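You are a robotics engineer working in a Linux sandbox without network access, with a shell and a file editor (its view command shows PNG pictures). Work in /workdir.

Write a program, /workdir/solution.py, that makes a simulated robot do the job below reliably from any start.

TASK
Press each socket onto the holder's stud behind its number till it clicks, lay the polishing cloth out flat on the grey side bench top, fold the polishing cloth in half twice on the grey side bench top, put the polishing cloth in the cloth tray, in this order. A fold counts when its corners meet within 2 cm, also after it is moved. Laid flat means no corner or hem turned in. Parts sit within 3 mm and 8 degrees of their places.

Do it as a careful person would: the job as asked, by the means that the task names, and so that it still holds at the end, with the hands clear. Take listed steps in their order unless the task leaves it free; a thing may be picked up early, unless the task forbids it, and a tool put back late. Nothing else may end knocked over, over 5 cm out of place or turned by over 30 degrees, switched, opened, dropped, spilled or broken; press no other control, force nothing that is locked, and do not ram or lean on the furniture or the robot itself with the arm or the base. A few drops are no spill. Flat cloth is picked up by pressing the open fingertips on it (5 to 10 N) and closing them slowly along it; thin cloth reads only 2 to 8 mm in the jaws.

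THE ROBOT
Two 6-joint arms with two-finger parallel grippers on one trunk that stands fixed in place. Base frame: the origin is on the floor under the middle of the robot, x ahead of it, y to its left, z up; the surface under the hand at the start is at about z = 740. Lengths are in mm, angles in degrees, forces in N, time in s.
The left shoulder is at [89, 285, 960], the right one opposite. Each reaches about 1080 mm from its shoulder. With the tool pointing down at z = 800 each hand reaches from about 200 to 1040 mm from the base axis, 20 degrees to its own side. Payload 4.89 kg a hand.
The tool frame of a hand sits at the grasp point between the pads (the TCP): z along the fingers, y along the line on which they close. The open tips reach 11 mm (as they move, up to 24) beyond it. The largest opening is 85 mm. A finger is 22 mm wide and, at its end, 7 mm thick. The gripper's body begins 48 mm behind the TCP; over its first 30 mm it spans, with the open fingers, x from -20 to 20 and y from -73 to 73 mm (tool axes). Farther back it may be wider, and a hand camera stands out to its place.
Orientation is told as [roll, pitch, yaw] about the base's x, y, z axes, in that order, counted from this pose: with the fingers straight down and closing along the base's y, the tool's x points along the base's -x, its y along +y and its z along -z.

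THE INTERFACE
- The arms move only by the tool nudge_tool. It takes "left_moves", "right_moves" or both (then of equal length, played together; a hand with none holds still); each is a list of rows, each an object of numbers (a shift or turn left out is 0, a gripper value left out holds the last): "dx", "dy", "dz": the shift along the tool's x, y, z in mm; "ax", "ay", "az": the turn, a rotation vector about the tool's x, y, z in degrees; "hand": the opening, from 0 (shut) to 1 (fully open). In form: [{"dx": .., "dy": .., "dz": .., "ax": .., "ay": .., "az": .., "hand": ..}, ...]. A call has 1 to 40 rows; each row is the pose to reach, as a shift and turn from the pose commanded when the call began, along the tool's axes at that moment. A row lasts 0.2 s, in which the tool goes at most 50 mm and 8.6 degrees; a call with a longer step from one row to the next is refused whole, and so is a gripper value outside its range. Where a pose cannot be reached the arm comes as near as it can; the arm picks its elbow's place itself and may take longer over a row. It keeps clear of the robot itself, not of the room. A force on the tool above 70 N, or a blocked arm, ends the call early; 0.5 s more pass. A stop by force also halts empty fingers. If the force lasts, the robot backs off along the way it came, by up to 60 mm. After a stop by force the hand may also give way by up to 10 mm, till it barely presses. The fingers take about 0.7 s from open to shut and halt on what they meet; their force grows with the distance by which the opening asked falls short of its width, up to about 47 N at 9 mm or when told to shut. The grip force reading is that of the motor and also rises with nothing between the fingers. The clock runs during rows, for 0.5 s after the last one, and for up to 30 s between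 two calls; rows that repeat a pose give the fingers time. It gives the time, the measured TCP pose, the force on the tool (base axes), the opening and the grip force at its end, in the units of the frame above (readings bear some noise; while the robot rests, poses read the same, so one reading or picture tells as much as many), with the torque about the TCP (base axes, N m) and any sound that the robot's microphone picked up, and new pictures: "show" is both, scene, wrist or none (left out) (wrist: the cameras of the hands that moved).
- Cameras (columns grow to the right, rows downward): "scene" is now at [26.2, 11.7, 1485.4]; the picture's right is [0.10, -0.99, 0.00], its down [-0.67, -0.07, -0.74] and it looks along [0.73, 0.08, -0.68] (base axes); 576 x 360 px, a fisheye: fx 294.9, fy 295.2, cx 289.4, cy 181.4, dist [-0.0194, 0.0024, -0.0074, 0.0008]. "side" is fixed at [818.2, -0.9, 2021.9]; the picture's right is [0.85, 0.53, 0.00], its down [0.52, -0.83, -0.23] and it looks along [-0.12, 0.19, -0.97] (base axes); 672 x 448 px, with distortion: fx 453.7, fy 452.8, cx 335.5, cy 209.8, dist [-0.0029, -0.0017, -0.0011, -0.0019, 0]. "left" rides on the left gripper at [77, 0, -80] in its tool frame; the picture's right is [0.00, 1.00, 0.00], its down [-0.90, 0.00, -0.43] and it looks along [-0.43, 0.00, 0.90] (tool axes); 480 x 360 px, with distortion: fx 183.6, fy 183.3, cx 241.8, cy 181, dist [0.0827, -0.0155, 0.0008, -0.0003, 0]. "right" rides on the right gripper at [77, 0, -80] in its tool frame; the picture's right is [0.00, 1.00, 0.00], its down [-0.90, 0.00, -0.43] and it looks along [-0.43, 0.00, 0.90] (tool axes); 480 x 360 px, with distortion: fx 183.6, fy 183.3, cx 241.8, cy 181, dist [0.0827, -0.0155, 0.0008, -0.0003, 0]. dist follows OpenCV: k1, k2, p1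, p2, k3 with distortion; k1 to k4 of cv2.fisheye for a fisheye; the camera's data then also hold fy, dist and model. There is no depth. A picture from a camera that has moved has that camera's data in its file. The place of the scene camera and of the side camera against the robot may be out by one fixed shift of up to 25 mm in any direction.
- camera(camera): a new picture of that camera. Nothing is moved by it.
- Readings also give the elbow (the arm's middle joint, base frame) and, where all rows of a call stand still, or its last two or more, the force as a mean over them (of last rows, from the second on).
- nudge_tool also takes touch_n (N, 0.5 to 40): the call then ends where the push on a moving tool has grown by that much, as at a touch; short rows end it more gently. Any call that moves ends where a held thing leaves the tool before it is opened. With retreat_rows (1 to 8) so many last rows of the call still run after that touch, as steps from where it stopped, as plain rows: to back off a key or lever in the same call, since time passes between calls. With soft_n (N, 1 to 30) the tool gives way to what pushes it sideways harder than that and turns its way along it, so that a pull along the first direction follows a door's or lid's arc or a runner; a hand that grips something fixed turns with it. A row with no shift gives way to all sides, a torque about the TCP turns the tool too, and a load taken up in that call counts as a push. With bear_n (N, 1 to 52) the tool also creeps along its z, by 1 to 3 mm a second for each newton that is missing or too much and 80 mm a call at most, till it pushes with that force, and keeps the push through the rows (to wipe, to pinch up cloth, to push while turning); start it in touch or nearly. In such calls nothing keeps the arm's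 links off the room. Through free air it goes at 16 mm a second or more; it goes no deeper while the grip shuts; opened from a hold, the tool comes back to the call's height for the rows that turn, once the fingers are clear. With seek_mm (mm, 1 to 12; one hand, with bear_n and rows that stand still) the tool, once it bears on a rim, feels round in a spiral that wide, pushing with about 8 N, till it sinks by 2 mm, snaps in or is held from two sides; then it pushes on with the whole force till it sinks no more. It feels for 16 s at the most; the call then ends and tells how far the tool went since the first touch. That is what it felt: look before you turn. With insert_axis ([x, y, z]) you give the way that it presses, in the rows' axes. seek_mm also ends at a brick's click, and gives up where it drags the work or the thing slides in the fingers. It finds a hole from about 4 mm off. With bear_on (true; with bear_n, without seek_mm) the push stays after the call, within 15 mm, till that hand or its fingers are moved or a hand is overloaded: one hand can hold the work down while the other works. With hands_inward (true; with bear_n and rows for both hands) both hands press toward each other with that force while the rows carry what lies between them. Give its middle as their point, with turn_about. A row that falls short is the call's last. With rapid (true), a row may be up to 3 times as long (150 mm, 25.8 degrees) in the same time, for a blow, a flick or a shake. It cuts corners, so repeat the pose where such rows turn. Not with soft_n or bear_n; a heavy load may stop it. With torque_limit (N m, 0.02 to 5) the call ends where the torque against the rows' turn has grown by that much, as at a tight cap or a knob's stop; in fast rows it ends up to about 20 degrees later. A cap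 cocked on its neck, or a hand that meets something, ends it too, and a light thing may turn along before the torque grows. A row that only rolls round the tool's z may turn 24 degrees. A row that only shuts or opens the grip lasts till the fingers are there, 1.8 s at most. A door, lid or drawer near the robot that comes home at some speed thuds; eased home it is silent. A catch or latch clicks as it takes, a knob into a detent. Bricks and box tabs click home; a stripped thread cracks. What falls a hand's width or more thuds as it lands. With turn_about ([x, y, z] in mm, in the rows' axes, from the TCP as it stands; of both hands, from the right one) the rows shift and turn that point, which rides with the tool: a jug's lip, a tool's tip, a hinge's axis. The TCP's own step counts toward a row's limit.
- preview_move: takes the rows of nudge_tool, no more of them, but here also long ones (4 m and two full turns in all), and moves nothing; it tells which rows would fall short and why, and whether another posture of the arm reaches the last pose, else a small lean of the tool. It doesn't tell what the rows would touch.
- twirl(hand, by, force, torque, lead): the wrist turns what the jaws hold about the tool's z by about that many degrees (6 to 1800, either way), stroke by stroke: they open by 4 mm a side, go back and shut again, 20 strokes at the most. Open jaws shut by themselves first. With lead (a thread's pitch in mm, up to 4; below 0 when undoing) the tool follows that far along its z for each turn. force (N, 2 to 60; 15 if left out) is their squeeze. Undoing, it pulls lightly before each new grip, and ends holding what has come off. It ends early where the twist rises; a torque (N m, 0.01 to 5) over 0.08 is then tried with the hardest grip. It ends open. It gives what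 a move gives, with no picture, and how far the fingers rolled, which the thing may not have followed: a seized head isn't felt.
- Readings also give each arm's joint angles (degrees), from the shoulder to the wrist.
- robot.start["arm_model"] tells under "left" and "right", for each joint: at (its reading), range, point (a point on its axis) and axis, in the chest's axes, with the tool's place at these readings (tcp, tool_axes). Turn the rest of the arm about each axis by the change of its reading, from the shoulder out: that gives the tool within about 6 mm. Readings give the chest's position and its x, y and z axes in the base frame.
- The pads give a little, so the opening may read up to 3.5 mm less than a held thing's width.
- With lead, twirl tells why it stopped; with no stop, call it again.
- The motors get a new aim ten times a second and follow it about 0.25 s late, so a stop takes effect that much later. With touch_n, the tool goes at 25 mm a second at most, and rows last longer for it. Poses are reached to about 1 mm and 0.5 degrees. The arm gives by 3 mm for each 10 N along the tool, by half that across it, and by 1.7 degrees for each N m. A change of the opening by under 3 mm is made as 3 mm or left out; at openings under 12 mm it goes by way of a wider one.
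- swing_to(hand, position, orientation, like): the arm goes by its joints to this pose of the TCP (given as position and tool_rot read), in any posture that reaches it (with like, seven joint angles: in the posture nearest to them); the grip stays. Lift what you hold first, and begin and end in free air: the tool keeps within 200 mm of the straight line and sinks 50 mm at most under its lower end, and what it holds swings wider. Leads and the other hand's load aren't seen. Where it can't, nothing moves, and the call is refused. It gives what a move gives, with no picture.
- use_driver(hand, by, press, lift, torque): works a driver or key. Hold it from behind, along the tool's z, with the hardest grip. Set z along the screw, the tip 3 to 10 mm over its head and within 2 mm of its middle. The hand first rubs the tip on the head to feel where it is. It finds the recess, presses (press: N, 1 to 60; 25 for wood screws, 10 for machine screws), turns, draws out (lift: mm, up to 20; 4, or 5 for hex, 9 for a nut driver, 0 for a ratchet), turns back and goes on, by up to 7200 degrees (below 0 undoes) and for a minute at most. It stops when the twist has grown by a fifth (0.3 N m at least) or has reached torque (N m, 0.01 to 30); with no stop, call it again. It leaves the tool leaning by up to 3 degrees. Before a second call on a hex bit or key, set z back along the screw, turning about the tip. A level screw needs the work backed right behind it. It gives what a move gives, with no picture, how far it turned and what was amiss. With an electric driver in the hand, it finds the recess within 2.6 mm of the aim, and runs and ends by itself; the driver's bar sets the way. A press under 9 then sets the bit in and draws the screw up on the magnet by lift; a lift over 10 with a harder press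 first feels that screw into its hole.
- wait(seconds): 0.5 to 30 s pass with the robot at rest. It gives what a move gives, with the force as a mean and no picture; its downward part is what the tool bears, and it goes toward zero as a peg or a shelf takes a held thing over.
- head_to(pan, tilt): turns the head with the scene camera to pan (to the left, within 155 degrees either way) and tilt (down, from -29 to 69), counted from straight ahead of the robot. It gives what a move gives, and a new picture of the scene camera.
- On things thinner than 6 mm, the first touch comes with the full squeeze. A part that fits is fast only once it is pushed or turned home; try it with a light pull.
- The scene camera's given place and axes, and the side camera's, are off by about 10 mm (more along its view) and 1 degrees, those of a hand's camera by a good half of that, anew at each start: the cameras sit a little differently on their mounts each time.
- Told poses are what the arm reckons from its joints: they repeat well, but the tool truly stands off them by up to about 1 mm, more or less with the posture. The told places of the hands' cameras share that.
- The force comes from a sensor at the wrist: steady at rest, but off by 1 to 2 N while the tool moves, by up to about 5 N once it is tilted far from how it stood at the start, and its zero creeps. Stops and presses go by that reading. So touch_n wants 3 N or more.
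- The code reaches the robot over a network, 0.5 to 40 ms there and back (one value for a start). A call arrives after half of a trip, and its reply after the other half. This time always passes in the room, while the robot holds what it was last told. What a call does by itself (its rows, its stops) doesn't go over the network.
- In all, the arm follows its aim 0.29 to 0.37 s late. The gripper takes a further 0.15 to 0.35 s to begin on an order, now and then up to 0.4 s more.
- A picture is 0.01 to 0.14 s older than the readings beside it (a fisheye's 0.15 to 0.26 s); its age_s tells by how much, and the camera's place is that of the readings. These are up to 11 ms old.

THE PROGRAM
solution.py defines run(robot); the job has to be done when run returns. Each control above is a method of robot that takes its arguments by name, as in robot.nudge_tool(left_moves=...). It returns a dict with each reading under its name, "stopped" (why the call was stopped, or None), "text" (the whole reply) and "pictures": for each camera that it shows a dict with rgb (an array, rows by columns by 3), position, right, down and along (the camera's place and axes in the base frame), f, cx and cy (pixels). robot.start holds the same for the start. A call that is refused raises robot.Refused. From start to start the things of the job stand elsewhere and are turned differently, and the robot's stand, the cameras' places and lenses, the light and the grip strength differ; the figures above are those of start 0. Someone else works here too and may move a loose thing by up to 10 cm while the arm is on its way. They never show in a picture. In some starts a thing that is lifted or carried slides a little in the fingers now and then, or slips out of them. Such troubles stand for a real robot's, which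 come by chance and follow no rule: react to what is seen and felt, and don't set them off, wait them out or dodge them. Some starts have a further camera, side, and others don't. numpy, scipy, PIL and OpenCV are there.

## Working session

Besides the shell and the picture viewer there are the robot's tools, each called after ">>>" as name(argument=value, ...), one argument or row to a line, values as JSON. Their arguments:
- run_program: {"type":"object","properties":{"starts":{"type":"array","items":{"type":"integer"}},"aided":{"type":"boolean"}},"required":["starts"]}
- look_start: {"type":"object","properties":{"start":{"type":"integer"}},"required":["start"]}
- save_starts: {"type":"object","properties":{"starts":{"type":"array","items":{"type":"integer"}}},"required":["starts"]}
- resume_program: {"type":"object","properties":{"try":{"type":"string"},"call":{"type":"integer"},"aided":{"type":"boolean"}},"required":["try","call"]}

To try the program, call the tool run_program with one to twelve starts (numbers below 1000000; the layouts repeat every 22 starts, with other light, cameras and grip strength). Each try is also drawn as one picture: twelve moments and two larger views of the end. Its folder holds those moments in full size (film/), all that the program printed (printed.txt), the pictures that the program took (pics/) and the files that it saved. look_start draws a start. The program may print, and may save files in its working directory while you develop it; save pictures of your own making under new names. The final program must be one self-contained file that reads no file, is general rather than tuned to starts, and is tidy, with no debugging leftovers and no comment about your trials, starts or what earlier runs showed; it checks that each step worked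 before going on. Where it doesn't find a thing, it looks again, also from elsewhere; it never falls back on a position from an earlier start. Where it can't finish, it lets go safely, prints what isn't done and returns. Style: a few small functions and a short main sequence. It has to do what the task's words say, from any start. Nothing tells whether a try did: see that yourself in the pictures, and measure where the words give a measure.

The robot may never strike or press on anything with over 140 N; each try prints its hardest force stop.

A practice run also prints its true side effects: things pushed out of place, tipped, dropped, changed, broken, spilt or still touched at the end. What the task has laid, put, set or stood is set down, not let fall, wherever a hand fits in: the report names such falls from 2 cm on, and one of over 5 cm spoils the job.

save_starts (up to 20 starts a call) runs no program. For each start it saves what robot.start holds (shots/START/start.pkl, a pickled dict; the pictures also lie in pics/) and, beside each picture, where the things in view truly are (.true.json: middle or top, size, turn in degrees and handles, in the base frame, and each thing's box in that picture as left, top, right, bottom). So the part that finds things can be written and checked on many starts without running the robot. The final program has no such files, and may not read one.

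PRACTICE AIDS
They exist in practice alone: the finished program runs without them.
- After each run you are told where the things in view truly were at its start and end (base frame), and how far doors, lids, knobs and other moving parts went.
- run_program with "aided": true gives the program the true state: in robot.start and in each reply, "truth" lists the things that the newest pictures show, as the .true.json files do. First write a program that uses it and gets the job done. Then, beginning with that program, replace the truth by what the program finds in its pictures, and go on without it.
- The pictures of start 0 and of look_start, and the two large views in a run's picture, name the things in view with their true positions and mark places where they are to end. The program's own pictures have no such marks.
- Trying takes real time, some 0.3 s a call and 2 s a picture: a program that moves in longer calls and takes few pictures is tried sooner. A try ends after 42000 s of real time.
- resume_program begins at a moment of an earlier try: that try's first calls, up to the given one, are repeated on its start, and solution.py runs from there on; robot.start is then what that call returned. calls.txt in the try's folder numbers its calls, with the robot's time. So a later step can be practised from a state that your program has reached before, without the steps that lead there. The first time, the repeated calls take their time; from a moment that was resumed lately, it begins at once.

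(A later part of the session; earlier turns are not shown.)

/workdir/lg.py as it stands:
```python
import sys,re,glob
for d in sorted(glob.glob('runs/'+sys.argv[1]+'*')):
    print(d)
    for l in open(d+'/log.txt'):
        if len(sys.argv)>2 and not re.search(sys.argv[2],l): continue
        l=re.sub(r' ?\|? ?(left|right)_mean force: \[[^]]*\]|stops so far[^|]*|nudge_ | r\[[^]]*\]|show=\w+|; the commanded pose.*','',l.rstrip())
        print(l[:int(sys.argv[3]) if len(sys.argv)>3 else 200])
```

```bash
cd /workdir && for s in 4 9 14 16; do python3 lg.py 039_start$s '.' 190 | sed -n '1p;/^FLAT/,$p' | grep 'runs\|CLOTH\|AIM\|FACES\|EXCESS\|stopped\|fold t' | sed 's/ t=[0-9.]* ([0-9]*s)//; s/F\[[^]]*,\([^],]*\)\]/F\1/g' | head -24; done
```

```text
runs/039_start4
    CLOTH [[513, 179, 760], [828, 180, 758], [840, -151, 747], [513, -150, 751]] 0.98 761.0
FACES [2.0, 1.6]
#80 fold L[409.2,167.3,780.8] F-1.5 g1.6/37 R[408.1,-133.7,780.8] F-0.7 g1.6/37
#81 fold L[590.6,167.4,876.1] F-0.2 g1.6/37 R[589.1,-134.5,876.0] F-0.3 g1.6/37
    CLOTH [[591, 179, 874], [724, 182, 758], [738, -146, 747], [588, -150, 868]] 0.58 876.0
AIM [[735.4, 182.2], [727.6, -144.2]] 25.3 704.2 2.4 332.1 25 18 2
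#84 fold L[714.6,169.5,776.8] F0.8 g1.6/37 R[713.4,-131.7,776.0] F0.2 g1.6/36 
    CLOTH [[714, 181, 775], [727, 182, 757], [738, -146, 747], [710, -147, 769]] 0.5 777.0
#85 fold L[714.7,169.5,779.8] F0.4 g15.6/0 R[713.5,-131.7,779.2] F0.0 g15.6/0
#86 fold L[705.2,169.5,890.9] F-0.4 g15.6/0 R[703.5,-132.8,890.0] F0.1 g15.6/0
    CLOTH [[730, 181, 749], [734, 182, 749], [738, -146, 746], [720, -151, 744]] 0.5 758.0
EXCESS [6.9, 2.0, 2.6, -3.4] True
    CLOTH [[883, -65, 749], [884, -69, 749], [555, -71, 745], [550, -52, 744]] 0.51 758.0
    CLOTH [[782, -46, 748], [786, -49, 748], [516, -69, 673], [524, -45, 668]] 0.41 755.0
FACES [2.3, 0.0]
    CLOTH [[781, -46, 747], [785, -50, 747], [515, -74, 670], [518, -58, 665]] 0.41 753.0
runs/039_start9
    CLOTH [[844, -187, 741], [844, 145, 741], [515, 149, 750], [514, -175, 751]] 0.99 753.0
FACES [1.5, 1.5]
#95 fold L[408.2,133.3,780.9] F-0.2 g1.5/50 R[408.6,-167.2,780.1] F-0.1 g1.5/50
#96 fold L[589.1,134.0,876.4] F-0.2 g1.5/50 R[589.1,-166.3,876.8] F0.0 g1.5/50
    CLOTH [[742, -184, 741], [742, 145, 741], [589, 150, 868], [589, -174, 869]] 0.6 870.0
AIM [[736.3, 149.0], [742.2, -182.4]] 15.6 720.7 -0.5 330.3 35 22 3
#99 fold L[733.8,133.4,778.2] F-1.3 g1.5/50 R[734.5,-166.3,779.8] F2.3 g1.5/50 
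    CLOTH [[744, -185, 741], [744, 145, 741], [729, 150, 772], [731, -174, 774]] 0.49 774.0
#100 fold L[733.8,133.6,781.2] F-1.6 g15.5/0 R[734.4,-166.2,782.6] F1.3 g15.5/0
#101 fold L[720.5,133.3,890.3] F-0.2 g15.5/0 R[720.3,-165.8,892.6] F-0.2 g15.5/0
    CLOTH [[744, -185, 741], [744, 145, 741], [737, 152, 748], [738, -178, 744]] 0.49 754.0
EXCESS [6.8, -4.3, 4.4, -0.3] True
    CLOTH [[551, -103, 741], [881, -106, 741], [887, -99, 748], [557, -95, 744]] 0.51 753.0
    CLOTH [[531, -109, 682], [778, -113, 741], [780, -111, 746], [527, -100, 704]] 0.41 754.0
FACES [3.2, 10.5]
#119 fold L[408.1,42.5,780.2] F-0.5 g2.5/48 R[407.9,-75.8,781.0] F-0.4 g10.0/46
#120 fold L[589.5,43.9,876.3] F0.4 g2.5/48 R[589.1,-75.4,876.0] F-0.5 g9.5/45
    CLOTH [[578, -110, 795], [672, -120, 741], [674, -118, 745], [576, -93, 820]] 0.22 873.0
AIM [[684.3, 49.3], [677.5, -119.0]] 28.8 649.1 -18.7 285.3 35 22 3
#123 fold L[661.8,25.9,778.8] F-0.3 g2.0/47 R[662.1,-93.2,778.1] F1.4 g9.2/43 
    CLOTH [[590, -123, 748], [676, -114, 741], [679, -111, 746], [616, -113, 749]] 0.22 779.0
#124 fold L[662.0,26.1,782.0] F-1.1 g16.0/0 R[661.9,-93.1,781.1] F1.2 g16.5/0
#125 fold L[648.8,26.1,891.2] F-0.1 g16.0/0 R[648.4,-94.5,890.7] F-0.3 g16.5/0
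runs/039_start14
    CLOTH [[467, 175, 746], [476, -148, 739], [776, -164, 751], [777, 172, 752]] 0.95 752.0
FACES [8.0, 2.5]
#95 fold L[359.2,161.4,781.5] F0.8 g7.6/32 R[359.3,-143.2,782.4] F1.8 g2.5/20
#96 fold L[540.3,161.5,877.4] F0.1 g2.9/8 R[540.3,-143.6,878.0] F-0.1 g2.5/20
    CLOTH [[540, 161, 867], [540, -149, 854], [674, -160, 750], [674, 174, 752]] 0.57 870.0
AIM [[679.4, 177.2], [678.2, -154.2]] 32.0 639.8 1.9 334.8 35 30 7
#99 fold L[651.9,164.1,787.1] F0.1 g2.9/8 R[652.5,-141.9,788.4] F-0.1 g2.5/19 
    CLOTH [[646, 164, 779], [639, -147, 770], [674, -160, 750], [675, 174, 752]] 0.52 781.0
#100 fold L[652.6,163.9,790.2] F-0.1 g15.6/0 R[652.3,-141.9,791.2] F0.0 g15.6/0
#101 fold L[639.2,163.9,891.6] F-0.1 g15.6/0 R[638.7,-141.6,892.5] F-0.2 g15.6/0
    CLOTH [[698, 174, 755], [662, -148, 762], [669, -163, 750], [708, 167, 751]] 0.51 762.0
EXCESS [1.0, -2.6, 6.5, -1.4] True
    CLOTH [[840, -62, 755], [515, -66, 761], [501, -75, 750], [834, -73, 751]] 0.52 761.0
    CLOTH [[791, -61, 755], [467, -72, 758], [461, -72, 763], [785, -72, 750]] 0.52 763.0
FACES [3.2, 2.5]
#119 fold L[360.3,76.1,781.5] F0.5 g2.5/44 R[359.6,-57.3,781.6] F1.9 g2.5/48
#120 fold L[540.6,76.5,877.1] F0.3 g2.5/45 R[540.7,-57.0,877.3] F-0.4 g2.5/48
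    CLOTH [[686, -62, 755], [541, -73, 869], [540, -73, 878], [680, -73, 750]] 0.31 878.0
AIM [[686.1, 92.8], [688.6, -73.1]] 27.5 652.8 0.3 338.9 35 30 7
#123 fold L[665.4,76.4,787.0] F-0.1 g2.5/45 R[665.5,-56.9,787.8] F-0.1 g2.5/47 
    CLOTH [[686, -62, 755], [661, -73, 780], [666, -72, 789], [680, -73, 749]] 0.26 789.0
#124 fold L[666.4,76.5,790.0] F-0.4 g16.3/0 R[665.6,-56.8,790.4] F0.3 g16.3/0
#125 fold L[652.8,77.3,891.3] F0.0 g16.3/0 R[652.3,-56.7,891.8] F0.0 g16.3/0
runs/039_start16
    CLOTH [[461, 256, 757], [779, 238, 756], [761, -96, 758], [462, -73, 748]] 0.98 758.0
FACES [2.5, 5.9]
#110 fold L[403.0,236.3,778.6] F0.1 g1.9/50 R[397.8,-66.0,778.2] F-3.1 g5.9/21 left hand out of reach, approached as far as the arm can: row 6 (row 6: th
#111 fold L[538.9,235.1,878.2] F-0.2 g1.6/50 R[539.7,-65.7,878.8] F-0.1 g5.9/21
    CLOTH [[539, 255, 875], [714, 238, 756], [699, -92, 758], [537, -72, 870]] 0.6 879.0
AIM [[682.6, 245.0], [678.5, -87.4]] 28.1 650.5 -6.2 334.1 25 18 2
#114 fold L[659.7,229.1,779.1] F-0.2 g1.6/50 R[660.3,-72.4,778.6] F1.0 g5.9/21 
    CLOTH [[658, 249, 777], [714, 238, 756], [700, -93, 758], [654, -78, 772]] 0.55 779.0
#115 fold L[659.6,229.0,782.3] F-0.2 g15.5/0 R[660.4,-72.3,781.5] F1.0 g16.1/0
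#116 fold L[649.7,229.1,893.3] F-0.5 g15.5/0 R[650.0,-72.5,893.5] F-0.1 g16.1/0
    CLOTH [[678, 250, 748], [714, 238, 756], [700, -93, 758], [670, -76, 755]] 0.55 758.0
EXCESS [7.8, 11.8, 2.3, 15.3] True
    CLOTH [[678, 250, 747], [714, 238, 756], [694, -71, 760], [666, -57, 764]] 0.52 764.0
```

```bash
cd /workdir && ls && wc -l src/*.py && cat src/a_motion.py && cat src/b_view.py
```

```text
__pycache__
base.py
cl.py
crop.py
dev.py
f_cloth_old.py
lg.py
looks.py
mont.py
pics
pk.py
pz.py
runs
shots
show2.sh
sl.py
sl2.py
solution.py
src
start0
summ.py
t1.py
t10.py
t11.py
t12.py
t2.py
t3.py
t4.py
t5.py
t6.py
t7.py
t8.py
t9.py
tile.py
xc.py
  157 src/a_motion.py
   64 src/b_view.py
  142 src/c_holder.py
  131 src/d_sockets.py
  247 src/e_fit.py
  149 src/f_cloth.py
  171 src/g_handle.py
  121 src/h_spread.py
 1182 total
"""Presses the sockets onto their studs, then spreads, folds and stows the polishing cloth.

Lengths are in mm, angles in degrees, places in the robot's base frame.
"""
import itertools
import math
import re

import cv2
import numpy as np
from scipy import ndimage, optimize
from scipy.sparse import csgraph
from scipy.spatial.transform import Rotation

HANDS = ("left", "right")
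SIDES = {"left": 1, "right": -1}
OPEN = 85.0
AHEAD = np.array([1.0, 0.0])
UP = np.array([0.0, 0.0, 1.0])


class Trouble(Exception):
    """A step cannot be finished."""


# ---------------------------------------------------------------- geometry

def unit(v):
    return np.asarray(v, float) / np.linalg.norm(v)


def heading(degrees):
    return np.array([math.cos(math.radians(degrees)), math.sin(math.radians(degrees))])


def bearing(v):
    return math.degrees(math.atan2(v[1], v[0]))


def wrap(degrees, period=360.0):
    return (degrees + period / 2) % period - period / 2


def across(v):
    return np.array([-v[1], v[0]])


def at(xy, z):
    return np.array([xy[0], xy[1], z], float)


def turn(axis, degrees):
    return Rotation.from_rotvec(unit(axis) * degrees, degrees=True).as_matrix()


def tool(yaw=0.0, pitch=0.0, roll=0.0):
    """Axes of a hand; without pitch and roll the fingers point straight down."""
    return Rotation.from_euler("xyz", [roll, pitch, yaw], degrees=True).as_matrix() @ np.diag([-1.0, 1.0, -1.0])


def between(a, b):
    """Rotation vector that turns axes a into axes b, told in a."""
    return Rotation.from_matrix(a.T @ b).as_rotvec(degrees=True)


def tip_reach(gap):
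    """How far the fingertips stand beyond the grasp point at this opening."""
    return float(np.interp(gap, [15, 30, 45, 60, 85], [23.7, 23.0, 21.3, 18.3, 10.5]))


# ---------------------------------------------------------------- motion

class Arms:
    """Moves the hands to poses in the base frame and keeps the newest readings."""

    def __init__(self, robot):
        self.robot = robot
        self.reading = robot.start
        self.aim = {hand: self.pose(hand) for hand in HANDS}
        self.mount = np.zeros(6)
        self.halt_on_loss = True

    def pose(self, hand):
        roll, pitch, yaw = self.reading[hand + "_tool_rot"]
        return np.array(self.reading[hand + "_position"], float), tool(yaw, pitch, roll)

    def gap(self, hand):
        return self.reading[hand + "_finger_gap"]

    def force(self, hand):
        return np.array(self.reading[hand + "_contact_force"], float)

    def heard(self, sound):
        return sound in self.reading["text"]

    def look(self, place=None, axes=None, gap=None, hand="left"):
        """Takes a picture with a hand's camera, from this pose of the hand."""
        self.move(hand, place, axes, gap, hold=1)
        return View(self.robot.camera(camera=hand)["pictures"][hand], self.mount * (hand == "left"))

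    def can(self, legs):
        """Whether these legs are in reach and clear of the robot itself."""
        track = self._track(legs, 100)
        return len(track) <= 40 and "every row is in reach" in self.robot.preview_move(**self._moves(track))["text"]

    def move(self, hand, place=None, axes=None, gap=None, **options):
        return self.go([{hand: (place, axes, gap)}], **options)

    def go(self, legs, step=45.0, hold=0, **options):
        """Plays legs of {hand: (place, axes, gap)}, where None keeps what was. True if all arrived."""
        track = self._track(legs, step)
        track += track[-1:] * hold
        for first in range(0, len(track), 40):
            part = track[first:first + 40]
            self.reading = self.robot.nudge_tool(**self._moves(part), **options)
            arrived = not self.reading["stopped"]
            for hand, (place, axes, _) in part[-1].items():
                here = self.pose(hand)
                short = np.linalg.norm(here[0] - place) > 6 or np.linalg.norm(between(here[1], axes)) > 4
                self.aim[hand] = here if short or self.reading["stopped"] or "bear_n" in options else (place, axes)
                arrived = arrived and (not short or "bear_n" in options)
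            lost = re.search(r"row (\d+).*left the tool", self.reading["text"])
            if lost and not self.halt_on_loss:
                return self.go(track[first + int(lost[1]):] or track[-1:], step, **options)
            if not arrived:
                return False
        return True

    def _track(self, legs, step):
        now = {hand: self.aim[hand] for hand in HANDS if any(hand in leg for leg in legs)}
        track = []
        for leg in legs:
            moves = {}
            for hand, (start, axes) in now.items():
                place, end_axes, gap = leg.get(hand, (None, None, None))
                moves[hand] = (np.zeros(3) if place is None else np.asarray(place, float) - start,
                               np.zeros(3) if end_axes is None else between(axes, end_axes), gap)
            rows = max(1, *(math.ceil(max(np.linalg.norm(shift) / step, np.linalg.norm(spin) / 8))
                            for shift, spin, _ in moves.values()))
            for share in np.arange(1, rows + 1) / rows:
                track.append({hand: (now[hand][0] + share * shift,
                                     now[hand][1] @ Rotation.from_rotvec(share * spin, degrees=True).as_matrix(), gap)
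                              for hand, (shift, spin, gap) in moves.items()})
            now = {hand: poses[:2] for hand, poses in track[-1].items()}
        return track

    def _moves(self, track):
        return {hand + "_moves": [self._row(hand, *poses[hand]) for poses in track] for hand in track[0]}

    def _row(self, hand, place, axes, gap):
        start, start_axes = self.aim[hand]
        numbers = [*start_axes.T @ (place - start), *between(start_axes, axes)]
        row = dict(zip(("dx", "dy", "dz", "ax", "ay", "az"), map(float, numbers)))
        if gap is not None:
            row["hand"] = float(np.clip(gap / OPEN, 0, 1))
        return row


# ---------------------------------------------------------------- pictures

class View:
    """A picture with its camera; mount is a correction (shift, turn) in the camera's own axes."""

    def __init__(self, picture, mount=np.zeros(6)):
        self.picture = picture
        self.rgb = np.asarray(picture["rgb"], np.float32)
        self.remount(mount)

    def remount(self, mount):
        told = np.column_stack([self.picture[name] for name in ("right", "down", "along")])
        self.place = np.asarray(self.picture["position"], float) + told @ mount[:3]
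        self.axes = told @ Rotation.from_rotvec(mount[3:], degrees=True).as_matrix()
        return self

    def project(self, points):
        """Pixels of points in the base frame; what the lens cannot show goes off the picture."""
        x, y, z = np.moveaxis((np.asarray(points, float) - self.place) @ self.axes, -1, 0)
        hidden = z < 0.45 * np.hypot(x, y) + 1e-6
        z = np.where(hidden, 1e6, z)
        x, y = x / z, y / z
        r2 = x * x + y * y
        k = self.picture["dist"]
        if self.picture["model"] == "fisheye":
            r = np.sqrt(r2) + 1e-9
            angle = np.arctan(r)
            scale = angle * np.polyval([k[3], k[2], k[1], k[0], 1], angle ** 2) / r
            x, y = x * scale, y * scale
        else:
            hidden = hidden | (r2 > 3.2)
            scale = np.polyval([k[4], k[1], k[0], 1], r2)
            x, y = (x * scale + 2 * k[2] * x * y + k[3] * (r2 + 2 * x * x),
                    y * scale + 2 * k[3] * x * y + k[2] * (r2 + 2 * y * y))
        pixels = np.stack([self.picture["f"] * x + self.picture["cx"], self.picture["fy"] * y + self.picture["cy"]], -1)
        pixels[hidden] = -100
        return pixels

    def sample(self, points, layer=None):
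        """The picture, or a layer of its size, at these points; NaN off the picture."""
        pixels = self.project(points).astype(np.float32)
        grid = pixels.reshape(pixels.shape[0], -1, 2)
        values = cv2.remap(self.rgb if layer is None else layer, grid, None, cv2.INTER_LINEAR,
                           borderMode=cv2.BORDER_CONSTANT, borderValue=(np.nan,) * 3)
        return values.reshape(pixels.shape[:-1] + values.shape[2:])


class Chart:
    """A level grid of points: rows run along x, columns along y."""

    def __init__(self, middle, half, z, cell):
        self.cell = cell
        self.origin = np.asarray(middle[:2], float) - half
        xs, ys = (self.origin[i] + np.arange(0, 2 * np.broadcast_to(half, 2)[i], cell) for i in range(2))
        self.points = np.stack(np.broadcast_arrays(xs[:, None], ys[None, :], float(z)), -1)

    def xy(self, pixels):
        """Places of (column, row) pixels."""
        return self.origin + np.asarray(pixels, float)[..., ::-1] * self.cell

    def pixels(self, xy):
        return ((np.asarray(xy, float)[..., :2] - self.origin) / self.cell)[..., ::-1]
```

```bash
cd /workdir && cat src/f_cloth.py src/g_handle.py
```

```text
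# ---------------------------------------------------------------- seeing the bench, the tray and the cloth

SIDE = 335.0
TRAY, RIM = 235.0, 35.0


def yellowness(rgb):
    r, g, b = np.moveaxis(rgb, -1, 0)
    return np.nan_to_num((np.minimum(r, 1.3 * g) - b) / (r + g + b + 20))


def blueness(rgb):
    r, g, b = np.moveaxis(rgb, -1, 0)
    return np.nan_to_num((b - r) / (r + g + b + 20))


class Outline:
    """The outline of a patch, one point a millimetre, anticlockwise."""

    def __init__(self, points):
        ring = ndimage.gaussian_filter1d(points, 1.5, axis=0, mode="wrap")
        if cv2.contourArea(ring.astype(np.float32), True) < 0:
            ring = ring[::-1]
        ring = np.vstack([ring, ring[:1]])
        run = np.concatenate([[0], np.cumsum(np.linalg.norm(np.diff(ring, axis=0), axis=1))])
        self.ring = np.column_stack([np.interp(np.arange(run[-1]), run, ring[:, i]) for i in range(2)])
        moments = cv2.moments(self.ring.astype(np.float32))
        self.area = moments["m00"]
        self.middle = np.array([moments["m10"], moments["m01"]]) / self.area

    def tips(self, reach=24, widest=135):
        """Pointed places as (place, angle, outward direction)."""
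        ahead, back = (np.roll(self.ring, shift, 0) - self.ring for shift in (-reach, reach))
        start = np.degrees(np.arctan2(ahead[:, 1], ahead[:, 0]))
        angle = (np.degrees(np.arctan2(back[:, 1], back[:, 0])) - start) % 360
        sharpest = ndimage.minimum_filter1d(angle, 2 * reach + 1, mode="wrap")
        return [(self.ring[i], angle[i], -heading(start[i] + angle[i] / 2)) for i in np.flatnonzero((angle == sharpest) & (angle < widest))]

    def corners(self):
        """Where lines fitted to its four sides meet: near left, near right, far right, far left."""
        middle, _, yaw = cv2.minAreaRect(self.ring.astype(np.float32))
        lines = []
        for outward in (wrap(yaw, 90) + angle for angle in (90, 180, 270, 0)):
            out, along = (self.ring - middle) @ heading(outward), (self.ring - middle) @ heading(outward + 90)
            side = (out > 0.6 * out.max()) & (abs(along) < 0.8 * along.max())
            slope, offset = np.polyfit(along[side], out[side], 1) if side.sum() > 5 else (0, out.max())
            lines.append([*heading(outward) - slope * heading(outward + 90), offset])
        pairs = np.array([[lines[i], lines[(i + 1) % 4]] for i in range(4)])
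        return middle + np.linalg.solve(pairs[..., :2], pairs[..., 2:])[..., 0]

    def flaws(self):
        """By how much it stands out beyond those four lines, and falls short of them or their corners."""
        corners = self.corners()
        beyond = np.max([(corners[i] - self.ring) @ across(unit(corners[(i + 1) % 4] - corners[i])) for i in range(4)], 0)
        return beyond.max(), max(-beyond.min(), np.linalg.norm(self.ring - corners[:, None], axis=-1).min(1).max() - 3)

    def sides(self):
        """Lengths of the near, right, far and left side."""
        corners = self.corners()
        return np.linalg.norm(np.roll(corners, -1, 0) - corners, axis=1)


def patch(view, z, shade, least):
    """The outline of the largest patch of this shade at that height; None if there is none."""
    chart = Chart(view.place[:2] + (100, 0), (420, 560), z, 1.0)
    layer = view.sample(chart.points, shade(view.rgb))
    if np.count_nonzero(layer > least) < 2500:
        return None
    level = (np.median(layer[layer > least]) + np.median(layer[layer < least])) / 2
    mask = cv2.morphologyEx((layer > min(level, 1.4 * least)).astype(np.uint8), cv2.MORPH_OPEN, np.ones((3, 3), np.uint8))
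    contour = max(cv2.findContours(mask, cv2.RETR_EXTERNAL, cv2.CHAIN_APPROX_NONE)[0], key=cv2.contourArea)
    return Outline(chart.xy(contour[:, 0])) if cv2.contourArea(contour) > 2500 else None


def first_edge(view, start, direction, half):
    """How far from start the bench's plain top ends, along a band of that half width. Cloth and tray are passed over."""
    coloured = (yellowness(view.rgb) > 0.12) | (blueness(view.rgb) > 0.08)
    grey = np.where(ndimage.binary_dilation(coloured, iterations=5), np.nan, np.log(view.rgb.mean(-1) + 10)).astype(np.float32)
    steps = np.arange(0, 500, 0.5)
    points = start + steps[:, None, None] * at(direction, 0) + np.arange(-half, half, 3.0)[:, None] * at(across(direction), 0)
    slope = np.abs(ndimage.gaussian_filter1d(view.sample(points, grey), 4, axis=0, order=1, mode="nearest"))
    strength = np.percentile(np.nan_to_num(slope), 65, axis=1)
    peaks = (strength == ndimage.maximum_filter1d(strength, 25)) & (strength > 0.012)
    dev.log('EDGE',steps[peaks][:3],strength[peaks][:3]*1000,strength[:max(peaks.argmax()-25,1)].max()*1000)
    return steps[peaks.argmax()] if peaks.any() else np.inf


class Bench:
    """The bench top's height and front edge, and the free strip on it from right to left."""

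    def __init__(self, z, front, left, right):
        self.z, self.front, self.left, self.right = z, front, left, right

    def spot(self, depth):
        """The place this far behind the front edge that is nearest to straight ahead and has room for the cloth around it."""
        margin = min(230, (self.left - self.right) / 2)
        return np.array([self.front + depth, np.clip(0.0, self.right + margin, self.left - margin)])

    def free(self, xy):
        """Whether the fingers have room at these places."""
        return (xy[..., 0] > self.front + 12) & (xy[..., 1] > self.right + 30) & (xy[..., 1] < self.left - 30)


def park(arms, bench, *hands):
    arms.go([{hand: (at(bench.spot(90) + (0, 300 * SIDES[hand]), bench.z + 270), tool(-30 * SIDES[hand]), 40) for hand in hands}])


def find_bench(arms, holder):
    """Looks to the right of the holder for the bench's front edge and for where the free top ends on the left."""
    z = holder.z + BENCH
    for back in (150, 230, 70):
        start = holder.pose[:2] - (back, 330)
        view = arms.look(at(start, z + 380), tool(), OPEN)
        front = start[0] + 40 - first_edge(view, at(start + (40, 0), z), -AHEAD, 170)
        if np.isfinite(front):
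            free = min(first_edge(view, np.array([front + depth, start[1], z]), heading(90), 40) for depth in range(60, 340, 55))
            return Bench(z, front, start[1] + min(free, 205), start[1] - 200)
    raise Trouble("the bench's front edge was not found")


def find_tray(arms, bench):
    """Gives the tray's middle and yaw, and the right hand's picture from above it."""
    for guess in ((170, -380), (170, -150), (380, -300), (170, -560)):
        middle = bench.spot(guess[0]) + (0, guess[1])
        for _ in range(3):
            view = arms.look(at(middle + (7, 0), bench.z + 330), tool(), OPEN, "right")
            outline = patch(view, bench.z + RIM, blueness, 0.1)
            if outline is None:
                break
            seen, size, yaw = cv2.minAreaRect(outline.ring.astype(np.float32))
            dev.log('TRAY',np.array(seen),np.array(size),wrap(yaw,90))
            if math.dist(seen, middle) < 35 and np.abs(np.subtract(size, TRAY)).max() < 20:
                return np.array(seen), wrap(yaw, 90), view
            middle = np.array(seen)
    raise Trouble("the cloth tray was not found")


def look_at_cloth(arms, bench):
    """The cloth's outline, from above the free strip or, if it is not there, from beside it."""
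    park(arms, bench, "right")
    for shift, lean in ((0, 0), (-50, 30), (150, -10)):
        view = arms.look(at(bench.spot(137) + (0, shift), bench.z + 380), tool(0, 0, -lean), OPEN)
        outline = patch(view, bench.z + 2, yellowness, 0.15)
        if outline is not None:
            dev.cloth(outline)
            return outline
    raise Trouble("the polishing cloth was not found")


# ---------------------------------------------------------------- handling the tray and the cloth

OVERHANG = 22.0


def leaned(axes, way, degrees):
    """These axes with the wrist leaned in that direction."""
    return turn(at(across(way), 0), degrees) @ axes


def facing(hand, lean):
    """Axes that close along x, with the wrist leaned away from the robot."""
    return leaned(tool(-90 * SIDES[hand]), AHEAD, lean)


def tip_pose(hand, tip, axes, gap):
    """The pose that has the fingertips at tip, with the wrist leaned towards the arm's foot if the reach needs it."""
    foot = np.array([60.0, 420.0 * SIDES[hand], 960.0])
    for degrees in range(0, 60, 2):
        tilted = leaned(axes, unit(foot[:2] - tip[:2]), degrees)
        wrist = tip - 266 * tilted[:, 2] - foot
        outward = tilted[:2, 2] @ unit(wrist[:2])
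        if math.hypot(math.sqrt(max(wrist[:2] @ wrist[:2] - 136 ** 2, 0)) - 100 * math.sqrt(1 - outward ** 2), wrist[2] - 100 * outward) < 805:
            break
    return tip - tip_reach(gap) * tilted[:, 2], tilted, gap


def shift_tray(arms, bench, y):
    """Slides the tray along by its right wall till its middle is at y. Gives its middle and yaw."""
    for tries_left in (3, 2, 1, 0):
        middle, yaw, _ = find_tray(arms, bench)
        if abs(middle[1] - y) < 12 or not tries_left:
            return middle, yaw
        wall = at(middle + heading(yaw - 90) * (TRAY / 2 - 3), bench.z + RIM + 9)
        arms.move("right", wall + 45 * UP, tool(yaw), 40)
        if arms.move("right", wall, step=5, touch_n=6):
            arms.move("right", gap=0)
            if arms.gap("right") > 0.5:
                arms.move("right", wall + (0, y - middle[1], 1), step=15)
        arms.move("right", gap=24)
        arms.move("right", arms.aim["right"][0] + 70 * UP, step=25)


def make_room(arms, bench):
    """Slides the tray to the right till the cloth has room beside it. Gives the y at which it stood."""
    park(arms, bench, "left")
    middle, yaw, view = find_tray(arms, bench)
    edge = middle[1] - first_edge(view, at(middle, bench.z), heading(-90), 150)
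    half = np.abs(heading(yaw)).sum() * TRAY / 2
    goal = min(middle[1], max(bench.left - 470 - half, edge + 110 if np.isfinite(edge) else middle[1] - 40))
    dev.log('ROOM',edge,goal)
    bench.right = shift_tray(arms, bench, goal)[0][1] + half
    return middle[1]


def slide(arms, bench, spots, shift, spin):
    """Presses on the cloth at {hand: spot} and slides it, with all its layers, turning it about the spots' middle."""
    middle = np.mean(list(spots.values()), 0)
    def poses(share, height):
        part = turn(UP, share * spin)
        return {hand: tip_pose(hand, at(middle + min(2 * share, 1) * shift, bench.z + height) + part @ at(spot - middle, 0), part @ facing(hand, 0), 15)
                for hand, spot in spots.items()}
    arms.go([poses(0, 110), poses(0, 12)], step=30)
    arms.go([{hand: (None, None, 15) for hand in spots}], hold=5, bear_n=5)
    arms.go([poses(share, 2) for share in np.linspace(0, 1, 3 + int(abs(spin) / 4))[1:]], step=10, hold=1, bear_n=5)
    arms.go([poses(1, 110)], step=30)


def bring_to_edge(arms, bench, outline):
    """Slides the cloth till its near hem stands out squarely over the front edge. Gives its corners there."""
    corners, y = outline.corners(), bench.spot(0)[1]
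    near, yaw = corners[:2].mean(0), bearing(corners[0] - corners[1]) - 90
    spots = {hand: corner + 48 * heading(yaw) - 22 * SIDES[hand] * heading(yaw + 90) for hand, corner in zip(HANDS, corners)}
    slide(arms, bench, spots, (bench.front - OVERHANG + 48, y) - near - 48 * heading(yaw), -yaw)
    return (corners - near) @ turn(UP, -yaw)[:2, :2].T + (bench.front - OVERHANG, y)


def turn_round(arms, bench, outline):
    """Turns the once folded cloth by a quarter, so that one of its ends faces the robot. Gives its outline."""
    corners = outline.corners()
    left, right = corners[[0, 3]].mean(0), corners[[1, 2]].mean(0)
    inward = 25 * unit(right - left)
    slide(arms, bench, {"left": left + inward, "right": right - inward}, bench.spot(190) - (left + right) / 2, -bearing(left - right))
    return look_at_cloth(arms, bench)


def holding(arms, hands):
    return all(0.9 < arms.gap(hand) < 25 for hand in hands)


def take_hem(arms, bench, ys):
    """Takes the hem that stands out over the front edge by its faces, at {hand: y}. Unless every hand has it, lets go and backs off."""
    def poses(x, height, gap):
        return {hand: tip_pose(hand, np.array([bench.front + x, y, bench.z + height]) + gap / 2 * facing("left", -42)[:, 1], facing(hand, -42), gap)
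                for hand, y in ys.items()}
    above = {hand: ([bench.front + 20, y + 50 * SIDES[hand], bench.z + 200], facing(hand, 0), 80) for hand, y in ys.items()}
    arms.go([above, poses(-55, 14, 80)])
    arms.go([poses(-6, -41, 80)], step=15, hold=1)
    arms.go([poses(-6 + 2 * share, min(-41 + 55 * share, 1), 80 * (1 - share)) for share in np.linspace(0, 1, 13)[1:]], hold=1, show='wrist')
    dev.log('FACES',[arms.gap(hand) for hand in ys])
    if holding(arms, ys):
        return True
    arms.go([poses(-8, -5, 30), poses(-55, 14, 30), above], step=20)
    return False


def far_edge(arms, bench, expected):
    """Sees the far edge of the cloth whose near hem is lifted. Gives its corners (left, right), from those expected."""
    view = arms.look()
    shade = yellowness(view.rgb)
    def border(points, outward):
        steps = np.arange(-30, 30, 0.5)
        layer = view.sample(np.array([[at(point + step * outward, bench.z + 2) for point in points] for step in steps]), shade)
        fall = -np.nan_to_num(ndimage.gaussian_filter1d(layer, 3, axis=0, order=1, mode="nearest"))
        seen = fall.max(0) > 0.01
        dev.log('BORDER',steps[fall.argmax(0)],seen.sum())
        return np.median(steps[fall.argmax(0)][seen]) if seen.sum() > 2 else 0.0
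    left, right = expected
    ahead = border([left + share * (right - left) for share in np.linspace(0.1, 0.6, 9)], AHEAD)
    aside = border([left + (ahead - back, 0) for back in range(15, 60, 8)], heading(90))
    return expected + (ahead, aside)


def fold(arms, bench, outline):
    """Takes the near hem by its corners and lays it on the far edge. Gives the new outline, or None if that is not half the old one."""
    corners = bring_to_edge(arms, bench, outline)
    spots = {"left": corners[0, 1] - 16, "right": corners[1, 1] + 16}
    def poses(x, height, lean, gap=0.0, shift=0.0):
        return {hand: tip_pose(hand, np.array([x, y + shift, bench.z + height]), facing(hand, lean), gap) for hand, y in spots.items()}
    length = outline.sides()[1::2].mean()
    start = bench.front - 104
    if not take_hem(arms, bench, spots):
        return None
    arms.go([poses(bench.front - 10, 20, -42), poses(start, 25, -42)], step=14, hold=1)
    arms.go([poses(start + 70, 100, -30), poses(start + 165, 115, 0)], step=14)
    far = far_edge(arms, bench, corners[:1:-1] - (110, 0))
    depth = length - (far[:, 0].mean() - start)
    LEAN,H,BACK=dev.variant()
    end, shift = far[:, 0].mean() - depth - BACK, far[:, 1].mean() - corners[:2, 1].mean()
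    dev.log('AIM',far,depth,end,shift,length,LEAN,H,BACK)
    arms.go([poses(end - 45, 60, LEAN-5, 0, shift), poses(end, H, LEAN, 0, shift)], step=12, hold=1, show='wrist')
    kept = holding(arms, spots)
    arms.go([poses(end, H+3, LEAN, 16, shift)], hold=1)
    arms.go([poses(end + 40, H+3, LEAN, 16, shift), poses(end + 45, 60, 25, 16, shift), poses(end, 130, 0, 16, shift)], step=12)
    folded = look_at_cloth(arms, bench)
    excess = folded.sides() - outline.sides() * (1, 0.5, 1, 0.5)
    dev.log('EXCESS',excess,kept)
    return folded if kept and np.abs(excess).max() < 14 and max(folded.flaws()) < 14 else None


def stow(arms, bench, outline):
    """Takes the folded cloth by the middle of its crease and lays it in the tray. True if it lies there as it was folded."""
    def pose(spot, height, lean, way, gap=0.0):
        return {"right": tip_pose("right", at(spot, bench.z + height), turn(UP, way) @ facing("right", lean), gap)}
    y = bring_to_edge(arms, bench, outline)[:2, 1].mean()
    park(arms, bench, "left")
    tray, yaw, _ = find_tray(arms, bench)
    ahead = heading(yaw)
    if not take_hem(arms, bench, {"right": y}):
        return False
    arms.go([pose((bench.front + x, y), height, lean, 0) for x, height, lean in ((0, 40, -42), (70, 150, -20), (110, 205, 0))]
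            + [pose(tray + 70 * ahead, 205, 0, yaw), pose(tray + 85 * ahead, 160, 0, yaw)], step=16, hold=2, show='wrist')
    arms.go([pose(tray + x * ahead, height, lean, yaw) for x, height, lean in ((80, 142, 0), (10, 90, -10), (-45, 40, -20), (-58, 18, -20))], step=10, show='wrist')
    arms.go([pose(tray - 58 * ahead, 24, -20, yaw, 24)], hold=1)
    arms.go([pose(tray - 86 * ahead, 60, -20, yaw, 24), pose(tray - 76 * ahead, 130, 0, yaw, 24)], step=15)
    tray, yaw, view = find_tray(arms, bench)
    laid = patch(view, bench.z + 10, yellowness, 0.15)
    dev.cloth(laid); dev.log('STOWED',laid.middle-tray,laid.sides()-outline.sides())
    return True
```

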